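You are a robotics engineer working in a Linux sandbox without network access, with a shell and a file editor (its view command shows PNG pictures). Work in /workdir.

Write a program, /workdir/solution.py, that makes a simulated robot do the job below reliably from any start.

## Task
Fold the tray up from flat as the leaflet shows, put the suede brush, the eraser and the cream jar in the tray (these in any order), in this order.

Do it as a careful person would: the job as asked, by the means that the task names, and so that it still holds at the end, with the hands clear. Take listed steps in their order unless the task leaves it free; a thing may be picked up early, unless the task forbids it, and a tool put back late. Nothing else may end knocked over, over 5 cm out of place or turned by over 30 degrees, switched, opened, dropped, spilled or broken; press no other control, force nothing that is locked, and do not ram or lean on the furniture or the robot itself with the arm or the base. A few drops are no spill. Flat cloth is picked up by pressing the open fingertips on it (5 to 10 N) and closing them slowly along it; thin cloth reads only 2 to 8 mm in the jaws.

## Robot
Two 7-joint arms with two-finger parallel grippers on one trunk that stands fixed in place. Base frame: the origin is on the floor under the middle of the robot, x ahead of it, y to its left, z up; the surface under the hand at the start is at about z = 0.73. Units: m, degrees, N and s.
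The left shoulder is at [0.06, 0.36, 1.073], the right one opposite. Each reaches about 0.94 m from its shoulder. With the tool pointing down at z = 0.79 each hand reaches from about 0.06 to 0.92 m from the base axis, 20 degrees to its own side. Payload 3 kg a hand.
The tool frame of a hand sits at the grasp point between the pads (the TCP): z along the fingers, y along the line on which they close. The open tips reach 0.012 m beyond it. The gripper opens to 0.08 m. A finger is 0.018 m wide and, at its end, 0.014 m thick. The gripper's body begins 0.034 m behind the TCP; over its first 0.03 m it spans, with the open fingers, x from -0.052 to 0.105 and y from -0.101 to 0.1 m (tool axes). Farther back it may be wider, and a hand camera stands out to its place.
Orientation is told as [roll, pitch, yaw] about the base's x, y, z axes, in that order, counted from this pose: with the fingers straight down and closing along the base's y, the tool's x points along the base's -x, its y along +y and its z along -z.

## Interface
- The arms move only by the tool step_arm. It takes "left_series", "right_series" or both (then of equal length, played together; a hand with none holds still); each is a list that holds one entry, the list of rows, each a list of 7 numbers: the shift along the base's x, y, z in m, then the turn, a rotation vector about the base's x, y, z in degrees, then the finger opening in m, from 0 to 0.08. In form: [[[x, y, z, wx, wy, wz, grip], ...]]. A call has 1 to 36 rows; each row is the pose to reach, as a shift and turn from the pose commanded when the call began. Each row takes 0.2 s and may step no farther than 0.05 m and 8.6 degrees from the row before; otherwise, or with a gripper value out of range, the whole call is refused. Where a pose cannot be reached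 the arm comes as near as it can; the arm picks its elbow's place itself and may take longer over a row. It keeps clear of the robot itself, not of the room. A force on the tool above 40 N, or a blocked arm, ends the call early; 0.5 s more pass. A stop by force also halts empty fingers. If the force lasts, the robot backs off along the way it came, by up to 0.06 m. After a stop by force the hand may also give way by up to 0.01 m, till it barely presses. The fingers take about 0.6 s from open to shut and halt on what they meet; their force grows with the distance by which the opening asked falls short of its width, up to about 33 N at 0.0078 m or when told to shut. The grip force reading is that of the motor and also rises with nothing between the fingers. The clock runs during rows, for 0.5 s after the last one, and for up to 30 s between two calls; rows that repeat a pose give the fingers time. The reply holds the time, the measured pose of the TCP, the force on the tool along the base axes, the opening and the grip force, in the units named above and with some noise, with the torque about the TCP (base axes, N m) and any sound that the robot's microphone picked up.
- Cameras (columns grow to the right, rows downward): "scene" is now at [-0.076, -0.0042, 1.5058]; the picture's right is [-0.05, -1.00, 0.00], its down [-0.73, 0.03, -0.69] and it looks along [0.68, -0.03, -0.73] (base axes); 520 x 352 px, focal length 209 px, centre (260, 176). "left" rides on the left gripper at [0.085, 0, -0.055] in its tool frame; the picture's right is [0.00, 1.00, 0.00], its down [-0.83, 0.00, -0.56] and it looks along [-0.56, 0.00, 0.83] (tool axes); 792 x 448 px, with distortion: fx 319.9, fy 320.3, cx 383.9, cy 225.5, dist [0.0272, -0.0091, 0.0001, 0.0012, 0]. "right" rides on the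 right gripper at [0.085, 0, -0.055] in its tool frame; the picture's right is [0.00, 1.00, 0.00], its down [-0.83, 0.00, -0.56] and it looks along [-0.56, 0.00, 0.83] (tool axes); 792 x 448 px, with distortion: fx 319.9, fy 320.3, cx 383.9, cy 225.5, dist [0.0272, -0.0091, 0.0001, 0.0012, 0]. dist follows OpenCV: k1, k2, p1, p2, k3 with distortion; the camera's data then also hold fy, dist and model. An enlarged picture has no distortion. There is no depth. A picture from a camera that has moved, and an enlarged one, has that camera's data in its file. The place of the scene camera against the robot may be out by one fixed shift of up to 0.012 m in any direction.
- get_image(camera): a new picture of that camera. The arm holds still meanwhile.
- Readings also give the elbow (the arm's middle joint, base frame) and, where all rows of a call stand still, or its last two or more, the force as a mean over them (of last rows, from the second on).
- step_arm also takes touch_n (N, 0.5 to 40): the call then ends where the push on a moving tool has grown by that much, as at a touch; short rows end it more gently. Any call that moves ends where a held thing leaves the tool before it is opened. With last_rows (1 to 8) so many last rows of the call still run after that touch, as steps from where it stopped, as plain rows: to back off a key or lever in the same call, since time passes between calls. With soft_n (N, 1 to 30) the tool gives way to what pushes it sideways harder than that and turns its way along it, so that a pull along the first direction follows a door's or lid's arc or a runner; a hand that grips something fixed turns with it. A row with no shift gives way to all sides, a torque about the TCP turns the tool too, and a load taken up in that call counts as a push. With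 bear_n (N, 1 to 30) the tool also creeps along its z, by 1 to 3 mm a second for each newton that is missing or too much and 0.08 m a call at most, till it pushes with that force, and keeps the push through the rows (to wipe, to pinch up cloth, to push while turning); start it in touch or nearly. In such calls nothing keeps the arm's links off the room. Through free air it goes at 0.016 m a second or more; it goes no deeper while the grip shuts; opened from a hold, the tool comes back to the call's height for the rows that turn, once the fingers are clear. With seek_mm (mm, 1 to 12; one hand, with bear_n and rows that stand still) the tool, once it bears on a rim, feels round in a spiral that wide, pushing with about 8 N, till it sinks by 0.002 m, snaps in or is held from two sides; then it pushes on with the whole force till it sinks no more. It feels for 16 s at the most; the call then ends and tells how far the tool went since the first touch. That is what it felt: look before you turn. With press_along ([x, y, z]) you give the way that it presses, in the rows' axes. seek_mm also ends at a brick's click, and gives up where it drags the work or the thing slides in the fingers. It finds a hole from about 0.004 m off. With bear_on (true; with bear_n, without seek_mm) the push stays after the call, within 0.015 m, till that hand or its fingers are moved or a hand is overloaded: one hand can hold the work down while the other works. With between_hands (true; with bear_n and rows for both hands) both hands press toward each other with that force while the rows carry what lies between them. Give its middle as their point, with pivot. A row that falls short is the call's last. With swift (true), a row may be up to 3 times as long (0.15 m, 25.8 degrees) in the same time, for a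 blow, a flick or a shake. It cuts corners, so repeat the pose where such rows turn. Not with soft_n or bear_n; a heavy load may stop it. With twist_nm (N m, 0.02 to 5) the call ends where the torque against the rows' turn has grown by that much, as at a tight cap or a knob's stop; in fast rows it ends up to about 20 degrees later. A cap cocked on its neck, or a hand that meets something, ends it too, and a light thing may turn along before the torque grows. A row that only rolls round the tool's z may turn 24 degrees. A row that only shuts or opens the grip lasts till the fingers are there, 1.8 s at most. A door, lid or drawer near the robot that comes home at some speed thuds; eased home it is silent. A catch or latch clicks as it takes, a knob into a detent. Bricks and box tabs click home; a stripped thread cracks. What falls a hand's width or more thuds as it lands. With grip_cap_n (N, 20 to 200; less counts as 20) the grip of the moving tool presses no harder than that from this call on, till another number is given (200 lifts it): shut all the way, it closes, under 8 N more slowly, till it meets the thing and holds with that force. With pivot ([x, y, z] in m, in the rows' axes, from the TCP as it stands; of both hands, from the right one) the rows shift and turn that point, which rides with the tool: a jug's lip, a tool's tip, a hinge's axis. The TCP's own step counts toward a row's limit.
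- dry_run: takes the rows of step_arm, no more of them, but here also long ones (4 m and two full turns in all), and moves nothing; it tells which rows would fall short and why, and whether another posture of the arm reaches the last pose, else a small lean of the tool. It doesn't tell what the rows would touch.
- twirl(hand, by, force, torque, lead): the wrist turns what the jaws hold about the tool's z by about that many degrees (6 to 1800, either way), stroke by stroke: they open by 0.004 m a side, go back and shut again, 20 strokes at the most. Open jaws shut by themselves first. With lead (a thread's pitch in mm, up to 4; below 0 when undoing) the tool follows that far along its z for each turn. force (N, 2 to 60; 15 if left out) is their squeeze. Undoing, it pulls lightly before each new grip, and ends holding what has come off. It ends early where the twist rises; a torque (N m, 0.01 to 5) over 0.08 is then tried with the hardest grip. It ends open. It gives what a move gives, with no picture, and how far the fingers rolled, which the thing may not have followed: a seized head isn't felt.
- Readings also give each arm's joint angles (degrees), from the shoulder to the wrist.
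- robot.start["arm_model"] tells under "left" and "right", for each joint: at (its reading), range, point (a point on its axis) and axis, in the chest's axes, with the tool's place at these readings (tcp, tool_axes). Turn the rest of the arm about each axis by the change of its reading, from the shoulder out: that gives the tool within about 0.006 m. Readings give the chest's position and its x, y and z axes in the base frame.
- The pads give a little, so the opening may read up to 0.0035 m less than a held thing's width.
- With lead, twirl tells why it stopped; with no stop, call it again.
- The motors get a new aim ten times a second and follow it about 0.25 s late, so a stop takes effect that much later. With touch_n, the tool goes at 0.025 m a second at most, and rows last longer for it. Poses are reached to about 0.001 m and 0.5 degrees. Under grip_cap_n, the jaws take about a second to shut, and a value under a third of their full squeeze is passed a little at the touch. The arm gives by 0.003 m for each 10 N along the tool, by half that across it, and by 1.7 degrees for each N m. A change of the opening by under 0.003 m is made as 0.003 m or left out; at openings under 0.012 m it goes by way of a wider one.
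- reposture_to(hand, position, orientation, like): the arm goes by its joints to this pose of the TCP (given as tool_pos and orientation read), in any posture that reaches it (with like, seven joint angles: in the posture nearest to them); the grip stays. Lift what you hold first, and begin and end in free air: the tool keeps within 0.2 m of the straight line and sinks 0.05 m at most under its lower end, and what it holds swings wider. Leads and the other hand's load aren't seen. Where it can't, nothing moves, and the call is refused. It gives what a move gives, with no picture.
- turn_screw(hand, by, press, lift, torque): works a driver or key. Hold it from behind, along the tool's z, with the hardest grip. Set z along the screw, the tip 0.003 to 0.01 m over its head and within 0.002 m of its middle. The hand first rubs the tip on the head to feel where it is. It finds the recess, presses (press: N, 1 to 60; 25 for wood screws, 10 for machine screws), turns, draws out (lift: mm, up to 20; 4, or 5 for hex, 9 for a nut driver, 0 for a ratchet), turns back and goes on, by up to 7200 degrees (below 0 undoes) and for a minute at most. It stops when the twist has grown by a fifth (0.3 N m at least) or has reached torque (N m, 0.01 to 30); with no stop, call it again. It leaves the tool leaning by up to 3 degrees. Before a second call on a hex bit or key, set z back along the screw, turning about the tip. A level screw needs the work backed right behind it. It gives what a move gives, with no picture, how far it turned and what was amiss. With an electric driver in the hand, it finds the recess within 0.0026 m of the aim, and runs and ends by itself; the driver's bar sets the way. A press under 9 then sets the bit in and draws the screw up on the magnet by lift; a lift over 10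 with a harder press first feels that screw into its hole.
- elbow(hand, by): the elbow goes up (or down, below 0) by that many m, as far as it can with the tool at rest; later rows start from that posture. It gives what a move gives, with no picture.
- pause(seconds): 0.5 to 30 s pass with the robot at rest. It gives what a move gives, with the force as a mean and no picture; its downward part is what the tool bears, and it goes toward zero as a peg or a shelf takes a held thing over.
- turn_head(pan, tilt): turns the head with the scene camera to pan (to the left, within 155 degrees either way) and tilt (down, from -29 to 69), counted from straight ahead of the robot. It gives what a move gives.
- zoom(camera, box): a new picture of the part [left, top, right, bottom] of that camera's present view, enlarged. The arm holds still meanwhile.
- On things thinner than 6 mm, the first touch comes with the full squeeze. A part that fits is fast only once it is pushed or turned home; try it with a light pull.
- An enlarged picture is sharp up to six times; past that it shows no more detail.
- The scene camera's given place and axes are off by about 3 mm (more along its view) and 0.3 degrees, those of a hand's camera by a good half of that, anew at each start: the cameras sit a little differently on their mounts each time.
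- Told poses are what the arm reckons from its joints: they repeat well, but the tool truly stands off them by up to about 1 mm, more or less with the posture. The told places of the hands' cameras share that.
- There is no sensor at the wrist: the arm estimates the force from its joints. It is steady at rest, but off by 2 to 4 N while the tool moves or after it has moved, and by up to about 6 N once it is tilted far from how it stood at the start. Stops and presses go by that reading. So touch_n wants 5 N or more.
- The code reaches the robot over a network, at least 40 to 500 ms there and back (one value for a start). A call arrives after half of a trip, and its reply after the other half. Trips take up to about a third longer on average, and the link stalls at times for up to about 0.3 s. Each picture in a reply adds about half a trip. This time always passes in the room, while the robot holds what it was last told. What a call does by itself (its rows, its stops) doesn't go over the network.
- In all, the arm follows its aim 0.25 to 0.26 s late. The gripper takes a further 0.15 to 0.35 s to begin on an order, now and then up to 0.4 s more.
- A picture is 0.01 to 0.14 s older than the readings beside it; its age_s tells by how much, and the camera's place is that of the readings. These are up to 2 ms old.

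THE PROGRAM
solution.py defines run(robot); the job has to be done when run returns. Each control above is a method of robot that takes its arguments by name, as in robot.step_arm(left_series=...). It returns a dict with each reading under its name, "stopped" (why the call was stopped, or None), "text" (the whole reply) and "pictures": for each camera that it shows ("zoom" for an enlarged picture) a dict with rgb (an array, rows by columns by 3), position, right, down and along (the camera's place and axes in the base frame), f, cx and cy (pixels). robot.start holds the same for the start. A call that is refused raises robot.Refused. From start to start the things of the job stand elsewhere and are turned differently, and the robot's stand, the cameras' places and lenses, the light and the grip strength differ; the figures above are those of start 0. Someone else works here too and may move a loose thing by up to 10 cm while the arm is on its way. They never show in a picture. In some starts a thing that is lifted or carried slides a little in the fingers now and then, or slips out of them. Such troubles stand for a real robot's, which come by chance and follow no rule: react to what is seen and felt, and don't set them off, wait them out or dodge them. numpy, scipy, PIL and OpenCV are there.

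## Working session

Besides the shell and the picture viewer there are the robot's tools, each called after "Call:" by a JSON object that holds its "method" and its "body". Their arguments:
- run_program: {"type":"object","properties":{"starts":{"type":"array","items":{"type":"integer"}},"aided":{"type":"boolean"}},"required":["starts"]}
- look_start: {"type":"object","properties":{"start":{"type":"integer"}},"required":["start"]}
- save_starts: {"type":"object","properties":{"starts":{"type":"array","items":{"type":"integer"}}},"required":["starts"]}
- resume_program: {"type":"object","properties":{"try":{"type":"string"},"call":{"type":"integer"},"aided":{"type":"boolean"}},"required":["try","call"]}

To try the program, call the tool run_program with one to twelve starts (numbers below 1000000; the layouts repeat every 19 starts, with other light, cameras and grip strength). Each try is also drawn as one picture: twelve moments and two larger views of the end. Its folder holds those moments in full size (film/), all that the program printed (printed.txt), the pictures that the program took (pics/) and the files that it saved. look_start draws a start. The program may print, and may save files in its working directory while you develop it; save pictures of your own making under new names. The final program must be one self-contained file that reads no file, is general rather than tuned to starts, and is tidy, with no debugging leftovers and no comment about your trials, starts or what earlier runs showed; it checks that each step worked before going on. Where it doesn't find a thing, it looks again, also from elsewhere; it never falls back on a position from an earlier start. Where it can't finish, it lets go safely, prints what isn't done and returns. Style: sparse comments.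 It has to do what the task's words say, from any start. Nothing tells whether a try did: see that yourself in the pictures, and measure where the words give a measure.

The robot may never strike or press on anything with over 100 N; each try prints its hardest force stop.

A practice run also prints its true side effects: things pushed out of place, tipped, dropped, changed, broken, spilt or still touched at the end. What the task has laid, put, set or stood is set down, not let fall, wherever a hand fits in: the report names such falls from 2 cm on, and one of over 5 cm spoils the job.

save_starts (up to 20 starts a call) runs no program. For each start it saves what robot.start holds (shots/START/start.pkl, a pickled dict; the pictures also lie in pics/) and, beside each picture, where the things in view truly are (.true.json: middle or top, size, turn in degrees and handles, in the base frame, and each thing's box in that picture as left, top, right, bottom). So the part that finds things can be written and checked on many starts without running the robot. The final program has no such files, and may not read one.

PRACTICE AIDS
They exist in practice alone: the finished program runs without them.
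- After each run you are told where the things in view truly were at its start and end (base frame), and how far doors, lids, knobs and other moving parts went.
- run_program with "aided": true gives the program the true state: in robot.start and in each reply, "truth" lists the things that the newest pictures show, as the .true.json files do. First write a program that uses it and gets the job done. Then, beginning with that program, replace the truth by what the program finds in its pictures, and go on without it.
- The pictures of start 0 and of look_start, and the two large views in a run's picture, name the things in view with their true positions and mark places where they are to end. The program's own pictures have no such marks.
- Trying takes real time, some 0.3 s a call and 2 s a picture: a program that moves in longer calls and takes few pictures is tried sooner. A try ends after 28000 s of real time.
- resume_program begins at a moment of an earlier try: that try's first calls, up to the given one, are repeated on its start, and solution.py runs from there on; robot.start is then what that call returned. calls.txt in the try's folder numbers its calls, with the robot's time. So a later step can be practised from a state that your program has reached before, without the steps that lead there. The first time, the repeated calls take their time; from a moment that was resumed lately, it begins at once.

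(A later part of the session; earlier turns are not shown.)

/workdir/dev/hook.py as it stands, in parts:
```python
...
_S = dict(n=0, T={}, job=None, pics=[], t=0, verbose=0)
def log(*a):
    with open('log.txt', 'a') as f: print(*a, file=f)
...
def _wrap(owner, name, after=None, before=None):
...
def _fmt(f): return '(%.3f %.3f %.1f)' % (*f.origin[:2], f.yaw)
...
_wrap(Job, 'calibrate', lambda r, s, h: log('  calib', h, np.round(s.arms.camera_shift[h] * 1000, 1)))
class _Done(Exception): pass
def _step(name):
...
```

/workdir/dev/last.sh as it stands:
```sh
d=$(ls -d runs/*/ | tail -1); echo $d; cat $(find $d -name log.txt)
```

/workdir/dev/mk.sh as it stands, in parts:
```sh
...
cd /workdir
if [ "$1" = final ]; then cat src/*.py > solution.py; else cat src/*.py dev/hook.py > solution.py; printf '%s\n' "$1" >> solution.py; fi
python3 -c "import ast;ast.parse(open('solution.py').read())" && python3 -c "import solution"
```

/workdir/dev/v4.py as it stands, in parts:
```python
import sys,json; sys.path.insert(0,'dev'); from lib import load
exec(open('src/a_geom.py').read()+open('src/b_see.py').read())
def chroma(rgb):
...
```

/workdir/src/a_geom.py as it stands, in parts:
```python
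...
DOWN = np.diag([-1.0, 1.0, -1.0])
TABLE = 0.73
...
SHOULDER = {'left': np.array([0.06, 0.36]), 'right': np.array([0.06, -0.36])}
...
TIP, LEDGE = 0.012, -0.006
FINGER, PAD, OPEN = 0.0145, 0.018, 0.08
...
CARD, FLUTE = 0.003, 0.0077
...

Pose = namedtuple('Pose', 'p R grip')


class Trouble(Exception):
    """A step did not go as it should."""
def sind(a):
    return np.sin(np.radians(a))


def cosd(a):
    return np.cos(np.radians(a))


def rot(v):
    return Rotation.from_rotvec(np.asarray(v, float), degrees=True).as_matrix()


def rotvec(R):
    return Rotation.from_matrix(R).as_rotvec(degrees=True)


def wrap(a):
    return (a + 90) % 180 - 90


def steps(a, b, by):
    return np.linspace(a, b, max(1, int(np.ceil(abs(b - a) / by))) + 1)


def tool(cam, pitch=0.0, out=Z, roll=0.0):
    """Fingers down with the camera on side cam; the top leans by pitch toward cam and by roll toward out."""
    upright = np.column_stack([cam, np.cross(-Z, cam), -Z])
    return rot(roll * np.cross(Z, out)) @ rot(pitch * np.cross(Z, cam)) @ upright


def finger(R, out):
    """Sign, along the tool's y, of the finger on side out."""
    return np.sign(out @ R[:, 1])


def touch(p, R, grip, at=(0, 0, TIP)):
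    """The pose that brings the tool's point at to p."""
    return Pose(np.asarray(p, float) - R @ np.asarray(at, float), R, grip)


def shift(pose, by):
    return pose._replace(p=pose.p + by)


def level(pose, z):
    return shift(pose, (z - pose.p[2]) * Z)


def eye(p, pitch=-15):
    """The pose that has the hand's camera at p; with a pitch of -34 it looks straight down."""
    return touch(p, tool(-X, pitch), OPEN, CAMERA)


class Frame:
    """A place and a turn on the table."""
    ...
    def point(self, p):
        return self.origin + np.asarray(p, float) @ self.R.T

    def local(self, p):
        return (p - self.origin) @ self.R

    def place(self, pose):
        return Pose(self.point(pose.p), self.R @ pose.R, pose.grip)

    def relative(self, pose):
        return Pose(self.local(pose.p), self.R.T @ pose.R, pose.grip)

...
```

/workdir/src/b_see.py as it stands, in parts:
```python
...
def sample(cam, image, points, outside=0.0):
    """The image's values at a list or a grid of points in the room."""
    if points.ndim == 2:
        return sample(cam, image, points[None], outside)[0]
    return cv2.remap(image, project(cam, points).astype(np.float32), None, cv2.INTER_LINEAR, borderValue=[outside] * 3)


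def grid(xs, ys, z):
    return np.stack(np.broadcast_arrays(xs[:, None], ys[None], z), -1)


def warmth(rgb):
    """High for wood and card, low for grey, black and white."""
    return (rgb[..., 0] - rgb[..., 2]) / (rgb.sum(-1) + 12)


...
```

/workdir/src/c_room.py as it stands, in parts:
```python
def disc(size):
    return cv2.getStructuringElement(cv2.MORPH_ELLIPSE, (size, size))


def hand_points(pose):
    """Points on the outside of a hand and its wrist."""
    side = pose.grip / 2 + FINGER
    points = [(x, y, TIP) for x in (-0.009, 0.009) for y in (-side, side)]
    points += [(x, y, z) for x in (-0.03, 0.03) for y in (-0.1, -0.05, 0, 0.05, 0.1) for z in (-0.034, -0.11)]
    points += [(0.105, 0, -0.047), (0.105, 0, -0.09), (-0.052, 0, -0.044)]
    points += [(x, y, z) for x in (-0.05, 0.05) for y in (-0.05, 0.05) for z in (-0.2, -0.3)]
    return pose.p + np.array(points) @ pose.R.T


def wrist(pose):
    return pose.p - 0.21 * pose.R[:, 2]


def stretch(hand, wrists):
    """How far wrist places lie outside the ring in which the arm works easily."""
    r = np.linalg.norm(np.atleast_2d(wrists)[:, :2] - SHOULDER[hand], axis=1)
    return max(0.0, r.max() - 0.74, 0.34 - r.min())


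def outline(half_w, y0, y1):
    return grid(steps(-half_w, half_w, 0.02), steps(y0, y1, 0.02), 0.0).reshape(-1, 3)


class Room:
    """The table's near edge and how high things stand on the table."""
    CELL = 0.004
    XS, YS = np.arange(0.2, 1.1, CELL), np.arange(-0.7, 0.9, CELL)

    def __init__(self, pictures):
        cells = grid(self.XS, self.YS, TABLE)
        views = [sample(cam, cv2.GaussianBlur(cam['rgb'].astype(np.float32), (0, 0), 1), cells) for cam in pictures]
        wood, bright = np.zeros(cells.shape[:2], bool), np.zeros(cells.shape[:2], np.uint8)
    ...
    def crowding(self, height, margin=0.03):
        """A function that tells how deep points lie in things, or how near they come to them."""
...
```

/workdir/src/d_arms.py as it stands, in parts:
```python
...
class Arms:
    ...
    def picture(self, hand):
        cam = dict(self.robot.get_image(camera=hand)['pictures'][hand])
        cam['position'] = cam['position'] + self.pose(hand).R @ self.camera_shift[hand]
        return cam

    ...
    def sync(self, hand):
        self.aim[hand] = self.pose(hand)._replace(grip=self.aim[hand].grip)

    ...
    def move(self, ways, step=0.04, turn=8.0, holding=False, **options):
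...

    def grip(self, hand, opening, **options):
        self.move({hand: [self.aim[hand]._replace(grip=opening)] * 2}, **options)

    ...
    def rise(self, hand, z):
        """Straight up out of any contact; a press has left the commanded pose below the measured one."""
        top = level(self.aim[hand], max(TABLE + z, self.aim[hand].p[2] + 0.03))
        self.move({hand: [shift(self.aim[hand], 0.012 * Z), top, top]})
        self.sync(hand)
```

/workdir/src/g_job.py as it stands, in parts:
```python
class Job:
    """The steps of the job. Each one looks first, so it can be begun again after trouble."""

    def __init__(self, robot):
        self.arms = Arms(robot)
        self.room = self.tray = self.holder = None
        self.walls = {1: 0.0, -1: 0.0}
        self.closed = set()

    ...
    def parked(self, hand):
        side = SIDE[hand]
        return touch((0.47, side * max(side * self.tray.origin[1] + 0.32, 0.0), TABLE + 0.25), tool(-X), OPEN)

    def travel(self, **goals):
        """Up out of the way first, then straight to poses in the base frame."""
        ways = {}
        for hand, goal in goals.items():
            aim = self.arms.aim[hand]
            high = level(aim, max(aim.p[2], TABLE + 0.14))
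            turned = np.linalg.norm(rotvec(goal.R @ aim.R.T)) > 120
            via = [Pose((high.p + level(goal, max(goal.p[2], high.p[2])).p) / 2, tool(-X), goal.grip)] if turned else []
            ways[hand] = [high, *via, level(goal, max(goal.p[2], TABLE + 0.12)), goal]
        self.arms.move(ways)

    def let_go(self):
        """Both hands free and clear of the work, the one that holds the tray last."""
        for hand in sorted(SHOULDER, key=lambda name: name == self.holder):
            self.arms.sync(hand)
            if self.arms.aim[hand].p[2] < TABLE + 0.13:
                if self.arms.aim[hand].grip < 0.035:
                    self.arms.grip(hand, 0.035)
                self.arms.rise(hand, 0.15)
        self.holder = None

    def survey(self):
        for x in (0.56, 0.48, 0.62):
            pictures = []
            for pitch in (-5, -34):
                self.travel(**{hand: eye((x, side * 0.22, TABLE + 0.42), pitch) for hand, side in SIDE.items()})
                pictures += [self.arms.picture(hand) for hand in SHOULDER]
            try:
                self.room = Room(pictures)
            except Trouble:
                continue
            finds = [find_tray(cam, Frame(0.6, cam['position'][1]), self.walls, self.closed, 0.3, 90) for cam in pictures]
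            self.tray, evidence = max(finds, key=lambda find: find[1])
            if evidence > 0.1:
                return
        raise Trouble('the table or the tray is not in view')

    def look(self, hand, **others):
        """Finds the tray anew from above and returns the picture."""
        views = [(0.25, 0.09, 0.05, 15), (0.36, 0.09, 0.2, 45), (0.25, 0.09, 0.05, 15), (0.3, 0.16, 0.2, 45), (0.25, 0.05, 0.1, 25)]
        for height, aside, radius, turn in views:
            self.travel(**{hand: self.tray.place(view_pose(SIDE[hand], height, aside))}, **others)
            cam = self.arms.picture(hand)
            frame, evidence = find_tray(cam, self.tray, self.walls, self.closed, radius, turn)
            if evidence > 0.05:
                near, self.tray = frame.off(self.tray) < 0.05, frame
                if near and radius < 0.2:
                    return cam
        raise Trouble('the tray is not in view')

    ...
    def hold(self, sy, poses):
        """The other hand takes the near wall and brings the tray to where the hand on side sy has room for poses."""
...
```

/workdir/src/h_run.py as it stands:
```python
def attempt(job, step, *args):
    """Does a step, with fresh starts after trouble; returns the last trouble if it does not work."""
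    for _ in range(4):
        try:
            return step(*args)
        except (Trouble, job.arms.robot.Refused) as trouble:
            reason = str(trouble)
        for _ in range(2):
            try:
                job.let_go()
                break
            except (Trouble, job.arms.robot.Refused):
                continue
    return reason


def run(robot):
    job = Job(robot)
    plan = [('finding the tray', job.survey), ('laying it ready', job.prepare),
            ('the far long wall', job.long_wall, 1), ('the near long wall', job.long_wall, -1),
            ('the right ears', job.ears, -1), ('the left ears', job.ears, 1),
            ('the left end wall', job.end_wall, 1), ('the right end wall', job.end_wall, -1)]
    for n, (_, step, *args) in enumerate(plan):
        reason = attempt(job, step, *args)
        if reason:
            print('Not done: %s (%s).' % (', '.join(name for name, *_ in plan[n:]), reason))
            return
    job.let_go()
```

```bash
cd /workdir && python3 - <<'EOF'
s=open('src/a_geom.py').read()
s=s.replace('''Pose = namedtuple('Pose', 'p R grip')
''','''INSIDE = np.array([0.070, 0.105])
RIM, BOARD = 0.0605, 0.01

Pose = namedtuple('Pose', 'p R grip')
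Sighting = namedtuple('Sighting', 'frame base')

# hold: the fingertips' height over the thing's foot. colours: range of log(R/G) and log(G/B), less those of the table.
Item = namedtuple('Item', 'length width height hold colours slot')
ITEMS = {
    'suede brush': Item(0.116, 0.034, 0.030, 0.013, ((0.06, -0.05), (0.3, 0.4)), (-0.015, 0.03, 90)),
    'eraser': Item(0.064, 0.026, 0.021, 0.010, ((-0.15, 0.45), (0.2, 3.0)), (0.02, -0.055, 0)),
    'cream jar': Item(0.046, 0.046, 0.041, 0.018, ((-3.0, -0.6), (-0.42, 0.1)), (0.033, 0.04, 0)),
}
''')
s=s.replace('''def finger(R, out):''','''def heading(R):
    """How far the hand is turned about the vertical from having its camera toward the robot."""
    return np.degrees(np.arctan2(-R[1, 0], -R[0, 0]))


def finger(R, out):''')
open('src/a_geom.py','w').write(s)

s=open('src/b_see.py').read()
s+='''def colours(cam):
    """log(R/G), log(G/B) and log(G) of each pixel."""
    r, g, b = np.log(cv2.GaussianBlur(cam['rgb'].astype(np.float32), (0, 0), 1.2) + 3).transpose(2, 0, 1)
    return np.dstack([r - g, g - b, g])


def table_colour(cam):
    return np.median(colours(cam)[warmth(cam['rgb'].astype(np.float32)) > 0.12], axis=0)


def disc(size):
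    return cv2.getStructuringElement(cv2.MORPH_ELLIPSE, (size, size))


def find_item(cam, colour, name, allowed):
    """Where a thing lies, with its length along the frame's X, or None. colour is taken less that of the table."""
    item, cell = ITEMS[name], 0.001
    low, high = item.colours
    mask = np.all((colour[..., :2] > low) & (colour[..., :2] < high), -1).astype(np.float32)
    offsets, z = np.arange(-0.36, 0.36, cell), BOARD + 0.7 * item.height
    corner = cam['position'][:2] + offsets[0]
    flat = np.uint8(sample(cam, mask, grid(*(cam['position'][:2, None] + offsets), TABLE + z)) > 0.5)
    flat = cv2.morphologyEx(cv2.morphologyEx(flat, cv2.MORPH_OPEN, disc(3)), cv2.MORPH_CLOSE, disc(7))
    finds = []
    for blob in cv2.findContours(cv2.morphologyEx(flat, cv2.MORPH_OPEN, disc(9)), cv2.RETR_EXTERNAL, cv2.CHAIN_APPROX_SIMPLE)[0]:
        (j, i), (across, along), angle = cv2.minAreaRect(blob)
        length, width = np.array(sorted((along, across), reverse=True)) * cell
        frame = Frame(*(corner + cell * np.array([i, j])), wrap(-angle + 90 * (across > along)))
        around = frame.point(grid(np.array([-1, 1]) * (length / 2 + 0.003), np.array([-1, 1]) * (width / 2 + 0.003), z))
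        whole = not np.isnan(sample(cam, mask, around, np.nan)).any()
        if whole and allowed(frame.origin) and 0.6 < length / item.length < 1.6 and 0.4 < width / item.width < 1.9:
            finds.append((abs(length - item.length) + abs(width - item.width), frame))
    if not finds:
        return None
    frame = min(finds, key=lambda find: find[0])[1]
    if name == 'eraser':
        ends = sample(cam, colour, frame.point([(-0.031, 0, z), (0.031, 0, z)]))
        whiteness = ends[:, 2] - ends[:, 1]
        frame = Frame(*frame.point((0.008 * np.sign(whiteness[1] - whiteness[0]), 0, 0))[:2], frame.yaw)
    beside = grid(steps(-0.4, 0.4, 0.1) * item.length, np.array([-1, 1]) * (item.width / 2 + 0.014), BOARD)
    on_board = np.mean(sample(cam, colour, frame.point(beside))[..., 1] < -0.18) > 0.45
    return Sighting(frame, BOARD * on_board)


'''
open('src/b_see.py','w').write(s)

s=open('src/c_room.py').read()
s=s.replace('''def disc(size):
    return cv2.getStructuringElement(cv2.MORPH_ELLIPSE, (size, size))


''','')
s=s.replace('''    side = pose.grip / 2 + FINGER
    points = [(x, y, TIP) for x in (-0.009, 0.009) for y in (-side, side)]
''','''    points = [(x, side * (pose.grip / 2 + thick), z) for x in (-PAD / 2, 0, PAD / 2) for side in (-1, 1)
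              for thick, z in ((0, TIP), (FINGER, TIP), (0.021, -0.015), (0.027, -0.024))]
''')
s=s.replace('''class Room:''','''def footprint(name, frame):
    """Points round the foot of a thing."""
    item = ITEMS[name]
    if name == 'cream jar':
        return frame.point([(item.width / 2 * cosd(a), item.width / 2 * sind(a), CARD) for a in steps(0, 360, 20)])
    return frame.point(outline(item.length / 2, -item.width / 2, item.width / 2))


def gap(points, frame, half, top):
    """How far points stay from a box that stands on the table."""
    p = frame.local(points)
    return np.maximum(np.max(abs(p[:, :2]) - half, axis=1), p[:, 2] - top).min()


def gap_to_items(points, seen):
    return min([gap(points, frame, np.array(ITEMS[name][:2]) / 2, base + ITEMS[name].height)
                for name, (frame, base) in seen.items()], default=1.0)


def awkward(hand, pose):
    """A cost for a pose near the end of the arm's reach or of its wrist's turn."""
    x, y = wrist(pose)[:2] - SHOULDER[hand]
    twist = abs(heading(pose.R) - np.degrees(np.arctan2(y, x)))
    return 10 * max(0.0, stretch(hand, wrist(pose)) - 0.02) ** 2 + 0.002 * max(0.0, twist - 135) + 2e-6 * twist


class Room:''')
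open('src/c_room.py','w').write(s)

s=open('src/d_arms.py').read()
s=s.replace('''    def grip(self, hand, opening''','''    def lower(self, hand, pose, **options):
        """Goes to pose or to the first touch; returns how far above pose the hand has stopped."""
        try:
            self.move({hand: [pose]}, step=0.004, touch_n=8, **options)
        except Trouble as trouble:
            if 'as was asked' not in str(trouble):
                raise
        return self.pose(hand).p[2] - pose.p[2]

    def grip(self, hand, opening''')
open('src/d_arms.py','w').write(s)

s=open('src/g_job.py').read()
s=s.replace('''            turned = np.linalg.norm(rotvec(goal.R @ aim.R.T)) > 120
            via = [Pose((high.p + level(goal, max(goal.p[2], high.p[2])).p) / 2, tool(-X), goal.grip)] if turned else []
            ways[hand] = [high, *via, level(goal, max(goal.p[2], TABLE + 0.12)), goal]
''','''            ways[hand] = [high, *across(high, level(goal, max(goal.p[2], TABLE + 0.12))), goal]
''')
s=s.replace('''class Job:''','''def across(start, goal):
    """A straight way on which the wrist turns through the middle of its range."""
    turns = heading(start.R), heading(goal.R)
    middle = Pose((start.p + goal.p) / 2, rot(np.mean(turns) * Z) @ DOWN, goal.grip)
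    return [middle, goal] if np.ptp(turns) > 150 else [goal]


class Job:''')
s=s.replace('''        self.room = self.tray = self.holder = None
''','''        self.room = self.tray = self.holder = self.wood = self.load = None
        self.seen = {}
''')
s=s.replace('''            if evidence > 0.1:
                return
''','''            if evidence > 0.1:
                self.wood = table_colour(pictures[1])
                return
''')
s=s.replace('''        """Both hands free and clear of the work, the one that holds the tray last."""
''','''        """Both hands free and clear of the work, the one that holds the tray last."""
        if self.load:
            self.arms.sync('right')
            if self.arms.pose('right').grip > 0.01:
                self.arms.lower('right', level(self.arms.aim['right'], TABLE + TIP + 0.017))
            self.release()
''')
s=s.rstrip()+'''

    def fetch_tray(self):
        """Brings the tray to where the right hand can fill it."""
        poses = [Frame(*item.slot).relative(touch(self.tray.origin, DOWN, 0)) for item in ITEMS.values()]
        self.hold(-1, [touch((x, 0.04, 0.09), DOWN, OPEN) for x in (-0.04, 0.07)])
        self.let_go()

    def note_items(self, cam):
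        """Looks for all the things in a picture of the right hand's camera; returns the names of those found."""
        colour, leaflet = colours(cam) - self.wood, self.room.crowding(self.room.leaflet, 0.01)

        def allowed(p):
            return self.room.edge.local(p)[0] > 0 and leaflet(p[None]) < 0.03

        finds = {name: find_item(cam, colour, name, allowed) for name in ITEMS}
        finds = {name: find for name, find in finds.items() if find}
        self.seen.update(finds)
        return set(finds)

    def in_tray(self, name):
        return name in self.seen and np.all(abs(self.tray.local(footprint(name, self.seen[name].frame))[:, :2]) < INSIDE + 0.002)

    def look_down(self, p, height):
        """Takes a picture from as nearly straight above p as the right arm can."""
        leaflet = self.room.crowding(self.room.leaflet)
        inward = np.append(SHOULDER['right'] - p[:2], 0) / np.linalg.norm(SHOULDER['right'] - p[:2])
        views = [(back, Frame(*(p + back * inward)[:2], turn).place(eye(height * Z, -28)))
                 for back in (0, 0.03, 0.06, 0.1) for turn in steps(-120, 120, 30)]
        _, pose = min(views, key=lambda view: 0.03 * view[0] + awkward('right', view[1]) + leaflet(hand_points(view[1])))
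        self.travel(right=pose, left=self.parked('left'))
        return self.note_items(self.arms.picture('right'))

    def seek(self, name):
        """Finds a thing and looks at it from straight above."""
        places = [(0.66, -0.22), (0.62, 0.0), (0.6, -0.42), (0.8, -0.25), (0.5, -0.15), (0.6, 0.25)]
        for _ in range(12):
            if name in self.seen:
                was = self.seen.pop(name).frame.origin
                if name in self.look_down(was, 0.25) and np.linalg.norm(self.seen[name].frame.origin - was) < 0.03:
                    return self.seen[name]
            elif places:
                self.look_down(np.array([*places.pop(0), TABLE]), 0.38)
        raise Trouble('the %s is not in view' % name)

    def choose_grasp(self, name):
        """The best grasp on a thing, in its own frame and as if it stood on the table."""
        item, (frame, base) = ITEMS[name], self.seen[name]
        others = {other: sighting for other, sighting in self.seen.items() if other != name}
        leaflet = self.room.crowding(self.room.leaflet)
        turns = steps(0, 345, 15) if name == 'cream jar' else (0, 180)
        reach = (item.length - item.width) / 2

        def cost(grasp):
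            pose = frame.place(shift(grasp, base * Z))
            points = hand_points(pose)
            room = min(gap_to_items(points, others), gap(points, self.tray, INSIDE + 0.01, RIM))
            plain = 0.05 * np.linalg.norm((grasp.p + TIP * grasp.R[:, 2])[:2]) + 0.02 * np.linalg.norm(grasp.R[:2, 2])
            return max(0.0, 0.006 - room) + leaflet(points) + awkward('right', pose) + plain

        grasps = [touch((x, 0, item.hold), rot(turn * Z) @ tool(-X, pitch), item.width + spare)
                  for x in np.unique(np.linspace(-reach, reach, 7)) for turn in turns for pitch in (0, -8, 8, -16, 16)
                  for spare in (0.026, 0.014)]
        return min(grasps, key=cost)

    def choose_slot(self, name, grasp):
        """The hand's pose, in the tray's frame, that sets a thing down clear of the walls and of the others."""
        item = ITEMS[name]
        others = {other: sighting for other, sighting in self.seen.items() if other != name and self.in_tray(other)}
        along = (grasp.p + TIP * grasp.R[:, 2])[0] * np.sign(-grasp.R[0, 0])
        upright = touch((along, 0, RIM - 0.044), DOWN, item.width + 0.008)
        x0, y0, turn0 = item.slot

        def cost(slot):
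            frame = Frame(*self.tray.point((*slot[:2], 0))[:2], self.tray.yaw + slot[2])
            pose, foot = frame.place(upright), footprint(name, frame)
            points = hand_points(pose)
            low = self.tray.local(points[points[:, 2] < TABLE + RIM])
            room = min(gap_to_items(np.vstack([points, foot]), others), (INSIDE - abs(low[:, :2])).min(),
                       (INSIDE - abs(self.tray.local(foot)[:, :2])).min() - 0.008)
            usual = 0.02 * np.hypot(slot[0] - x0, slot[1] - y0) + 0.001 * abs(sind(slot[2] - turn0))
            return max(0.0, 0.004 - room) + usual + awkward('right', pose)

        x, y, turn = min([(x0 + dx, y0 + dy, turn) for dx in steps(-0.07, 0.07, 0.005) for dy in steps(-0.12, 0.12, 0.005)
                          for turn in (0, 90, -90) if abs(x0 + dx) < 0.04 and abs(y0 + dy) < 0.07], key=cost)
        return shift(Frame(x, y, turn).place(upright), -TABLE * Z)

    def release(self):
        self.load = None
        self.arms.sync('right')
        self.arms.grip('right', min(OPEN, self.arms.pose('right').grip + 0.011))
        self.arms.rise('right', 0.12)

    def pick(self, name):
        item = ITEMS[name]
        for _ in range(3):
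            frame, base = self.seek(name)
            grasp = self.choose_grasp(name)
            pose = frame.place(shift(grasp, base * Z))
            self.travel(right=shift(pose, 0.07 * Z))
            seen = dict(self.seen)
            if name in self.note_items(self.arms.picture('right')) and \\
                    np.linalg.norm(self.seen[name].frame.origin - frame.origin) < 0.015:
                self.seen = seen
                break
        else:
            raise Trouble('the %s does not stay where it was seen' % name)
        self.arms.move({'right': [shift(pose, 0.045 * Z)]})
        if self.arms.lower('right', pose) > item.height - item.hold - 0.005:
            raise Trouble('the fingers have met something on the way to the %s' % name)
        self.arms.grip('right', 0.0, grip_cap_n=25)
        self.load = name
        if not 0.6 * item.width < self.arms.pose('right').grip < item.width + 0.008:
            raise Trouble('the %s is not between the fingers' % name)
        return grasp

    def put(self, name):
        if self.in_tray(name):
            return
        grasp = self.pick(name)
        slot = self.choose_slot(name, grasp)._replace(grip=0.0)
        del self.seen[name]
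        clear = RIM + 0.012 + ITEMS[name].hold + TIP + ITEMS[name].length / 2 * np.linalg.norm(grasp.R[:2, 2])
        lifted, over = level(self.arms.aim['right'], TABLE + clear), self.tray.place(level(slot, clear))
        self.arms.move({'right': [lifted]}, step=0.02, holding=True)
        self.arms.move({'right': across(lifted, over)}, step=0.03, holding=True)
        if self.arms.lower('right', self.tray.place(slot), holding=True) > 0.025:
            self.arms.move({'right': [over, *across(over, lifted)]}, step=0.03, holding=True)
            raise Trouble('the %s has met something on the way into the tray' % name)
        self.release()
        self.check()
        if not self.in_tray(name):
            raise Trouble('the %s is not in the tray' % name)

    def check(self):
        """Looks at the tray and at what lies in it."""
        cam = self.look('right', left=self.parked('left'))
        self.seen = {name: sighting for name, sighting in self.seen.items() if not self.in_tray(name)}
        self.note_items(cam)


'''
s=s.replace("""        poses = [Frame(*item.slot).relative(touch(self.tray.origin, DOWN, 0)) for item in ITEMS.values()]
""","")
s=s.replace("""        views = [(0.25, 0.09, 0.05, 15), (0.36, 0.09, 0.2, 45), (0.25, 0.09, 0.05, 15), (0.3, 0.16, 0.2, 45), (0.25, 0.05, 0.1, 25)]
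""","""        aside = 0.09 if len(self.closed) < 2 or self.holder else 0.0
        views = [(0.25, aside, 0.05, 15), (0.36, aside, 0.2, 45), (0.25, aside, 0.05, 15), (0.3, 0.16, 0.2, 45), (0.25, 0.05, 0.1, 25)]
""")
open('src/g_job.py','w').write(s)

s=open('src/h_run.py').read()
s=s.replace("('the right end wall', job.end_wall, -1)]","('the right end wall', job.end_wall, -1),\n            ('setting the tray ready', job.fetch_tray), *[('the ' + name, job.put, name) for name in ITEMS]]")
open('src/h_run.py','w').write(s)

s=open('dev/hook.py').read()
s=s.replace("class _Done","""def _item(r, cam, colour, name, allowed):
    t = _S['T'].get(name)
    if r:
        f = Frame(*t['centre'][:2], t['yaw']) if t else r.frame
        log('  #%d %s %s base %.2f err %s %.0f' % (cam.get('n', 0), name, _fmt(r.frame), r.base, np.round(f.local(r.frame.origin)[:2] * 1000).astype(int), wrap(r.frame.yaw - f.yaw)), t and (t['centre'][2], t.get('tilt')))
_wrap(globals(), 'find_item', _item)
_wrap(Job, 'choose_grasp', lambda r, s, n: log('  grasp', np.round(r.p, 3), 'heading %.0f' % heading(r.R), 'tilt %.0f' % np.degrees(np.arccos(-r.R[2, 2])), r.grip))
_wrap(Job, 'choose_slot', lambda r, s, *a: log('  slot', np.round(r.p, 3), 'heading %.0f' % heading(r.R)))
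def items_only(robot):
    job = Job(robot); job.walls = {1: 90, -1: 90}; job.closed = {1, -1}
    job.survey()
    log(attempt(job, job.fetch_tray))
    for name in ITEMS: log(attempt(job, job.put, name))
class _Done""")
open('dev/hook.py','w').write(s)
EOF
dev/mk.sh "STRICT=True; VERBOSE=('put',); MAIN=items_only"
```

```text
(no output)
```

Call:
{"method": "resume_program", "body": {"try": "038_start0", "call": 204, "aided": true}}

```text
start 0: the program ran to its end; ended at 462 s after 7 calls; force stops 0; side effects: none; picture: runs/039_start0/film.png
truly, at the start (base frame, m): tray middle [0.679, 0.26, 0.731], turned 62.0 degrees; suede brush middle [0.69, -0.142, 0.755], turned 153.0 degrees; tray inside top [0.675, 0.261, 0.733], turned 62.0 degrees; eraser middle [0.649, -0.211, 0.75], turned 142.0 degrees; cream jar middle [0.605, -0.285, 0.76], turned 149.0 degrees; small black work board middle [0.652, -0.206, 0.735], turned 149.0 degrees; tray back wall middle [0.59, 0.307, 0.731], turned to 0.0 degrees (shut 90.0, open 0.0); tray left back ear middle [0.524, 0.181, 0.731], turned to 0.0 degrees (shut 90.0, open 0.0); tray left outer wall middle [0.612, 0.134, 0.731], turned to 0.0 degrees (shut 90.0, open 0.0); tray left wall top middle [0.597, 0.105, 0.731], turned to 0.0 degrees (shut 90.0, open 0.0); tray front wall middle [0.768, 0.212, 0.731], turned to 0.0 degrees (shut 90.0, open 0.0); tray left inner wall middle [0.582, 0.077, 0.731], turned to 0.0 degrees (shut 90.0, open 0.0); tray left front ear middle [0.7, 0.088, 0.731], turned to 0.0 degrees (shut 90.0, open 0.0); tray right back ear middle [0.657, 0.432, 0.731], turned to 0.0 degrees (shut 90.0, open 0.0); tray right outer wall middle [0.745, 0.386, 0.731], turned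 to 0.0 degrees (shut 90.0, open 0.0); tray right wall top middle [0.76, 0.414, 0.731], turned to 0.0 degrees (shut 90.0, open 0.0)
truly, at the end (base frame, m): tray middle [0.586, 0.199, 0.731], turned 79.0 degrees; suede brush middle [0.69, -0.142, 0.755], turned 153.0 degrees; tray inside top [0.582, 0.2, 0.733], turned 79.0 degrees; eraser middle [0.649, -0.211, 0.75], turned 142.0 degrees; cream jar middle [0.605, -0.285, 0.76], turned 149.0 degrees; tray right wall top middle [0.607, 0.307, 0.79], turned to 90.3 degrees (shut 90.0, open 0.0); tray right back ear middle [0.568, 0.314, 0.759], turned to 89.6 degrees (shut 90.0, open 0.0); tray right inner wall middle [0.606, 0.303, 0.761], turned to 89.0 degrees (shut 90.0, open 0.0); tray left wall top middle [0.566, 0.091, 0.79], turned to 88.6 degrees (shut 90.0, open 0.0); tray right outer wall middle [0.607, 0.31, 0.761], turned to 89.5 degrees (shut 90.0, open 0.0); tray front wall middle [0.657, 0.186, 0.761], turned to 89.3 degrees (shut 90.0, open 0.0); tray back wall middle [0.516, 0.212, 0.761], turned to 89.9 degrees (shut 90.0, open 0.0); tray left inner wall middle [0.566, 0.094, 0.761], turned to 90.7 degrees (shut 90.0, open 0.0); tray left outer wall middle [0.565, 0.087, 0.761], turned to 89.5 degrees (shut 90.0, open 0.0); tray left back ear middle [0.527, 0.098, 0.759], turned to 89.6 degrees (shut 90.0, open 0.0); tray leaflet middle [0.953, 0.16, 0.863], turned -94.0 degrees
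truly, parts that move: tray back wall turns from 90 (shut) to 0 (open) degrees: 0 at the start, -0.8 to 157.6 on the way, 89.9 at the end; tray left back ear turns from 90 (shut) to 0 (open) degrees: 0 at the start, -68 to 153 on the way, 89.6 at the end; tray left outer wall turns from 90 (shut) to 0 (open) degrees: 0 at the start, -0.2 to 90.5 on the way, 89.5 at the end; tray left wall top turns from 90 (shut) to 0 (open) degrees: 0 at the start, 0 to 99.4 on the way, 88.6 at the end; tray front wall turns from 90 (shut) to 0 (open) degrees: 0 at the start, 0 to 157.8 on the way, 89.3 at the end; tray left inner wall turns from 90 (shut) to 0 (open) degrees: 0 at the start, 0 to 109.9 on the way, 90.7 at the end; tray left front ear turns from 90 (shut) to 0 (open) degrees: 0 at the start, -68.5 to 149.7 on the way, 89.6 at the end; tray right back ear turns from 90 (shut) to 0 (open) degrees: 0 at the start, -68 to 152.9 on the way, 89.6 at the end
```

```bash
cd /workdir; sh dev/last.sh | sed 's/ | bw=.*//' | cut -c1-200
```

```text
runs/039_start0/
#0 t=450 == survey ()
  #2 find r0.30 (0.641 -0.080 59.7) q0.106 err [ 108 -264] 70.7
  #3 find r0.30 (0.752 -0.303 -30.7) q0.068 err [ 258 -462] -19.7
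  #5 find r0.30 (0.594 0.202 -10.8) q0.133 err [7 5] 0.2
  #6 find r0.30 (0.754 -0.302 -30.6) q0.090 err [ 260 -460] -19.6
#6 t=456 == fetch_tray ()
  #7 right hand out of reach, approached as far as the arm can: row 13 (row 13: the arm is stretched; short by 0.022 m and 1.0 degrees)
  #7 TROUBLE Trouble('a pose is out of reach')
#7 t=462 cpu=1 END bw=89 fw=90 lbe=90 lfe=90 liw=89 low=90 lwt=90 rbe=90 rfe=90 riw=91 row=90 rwt=89
```

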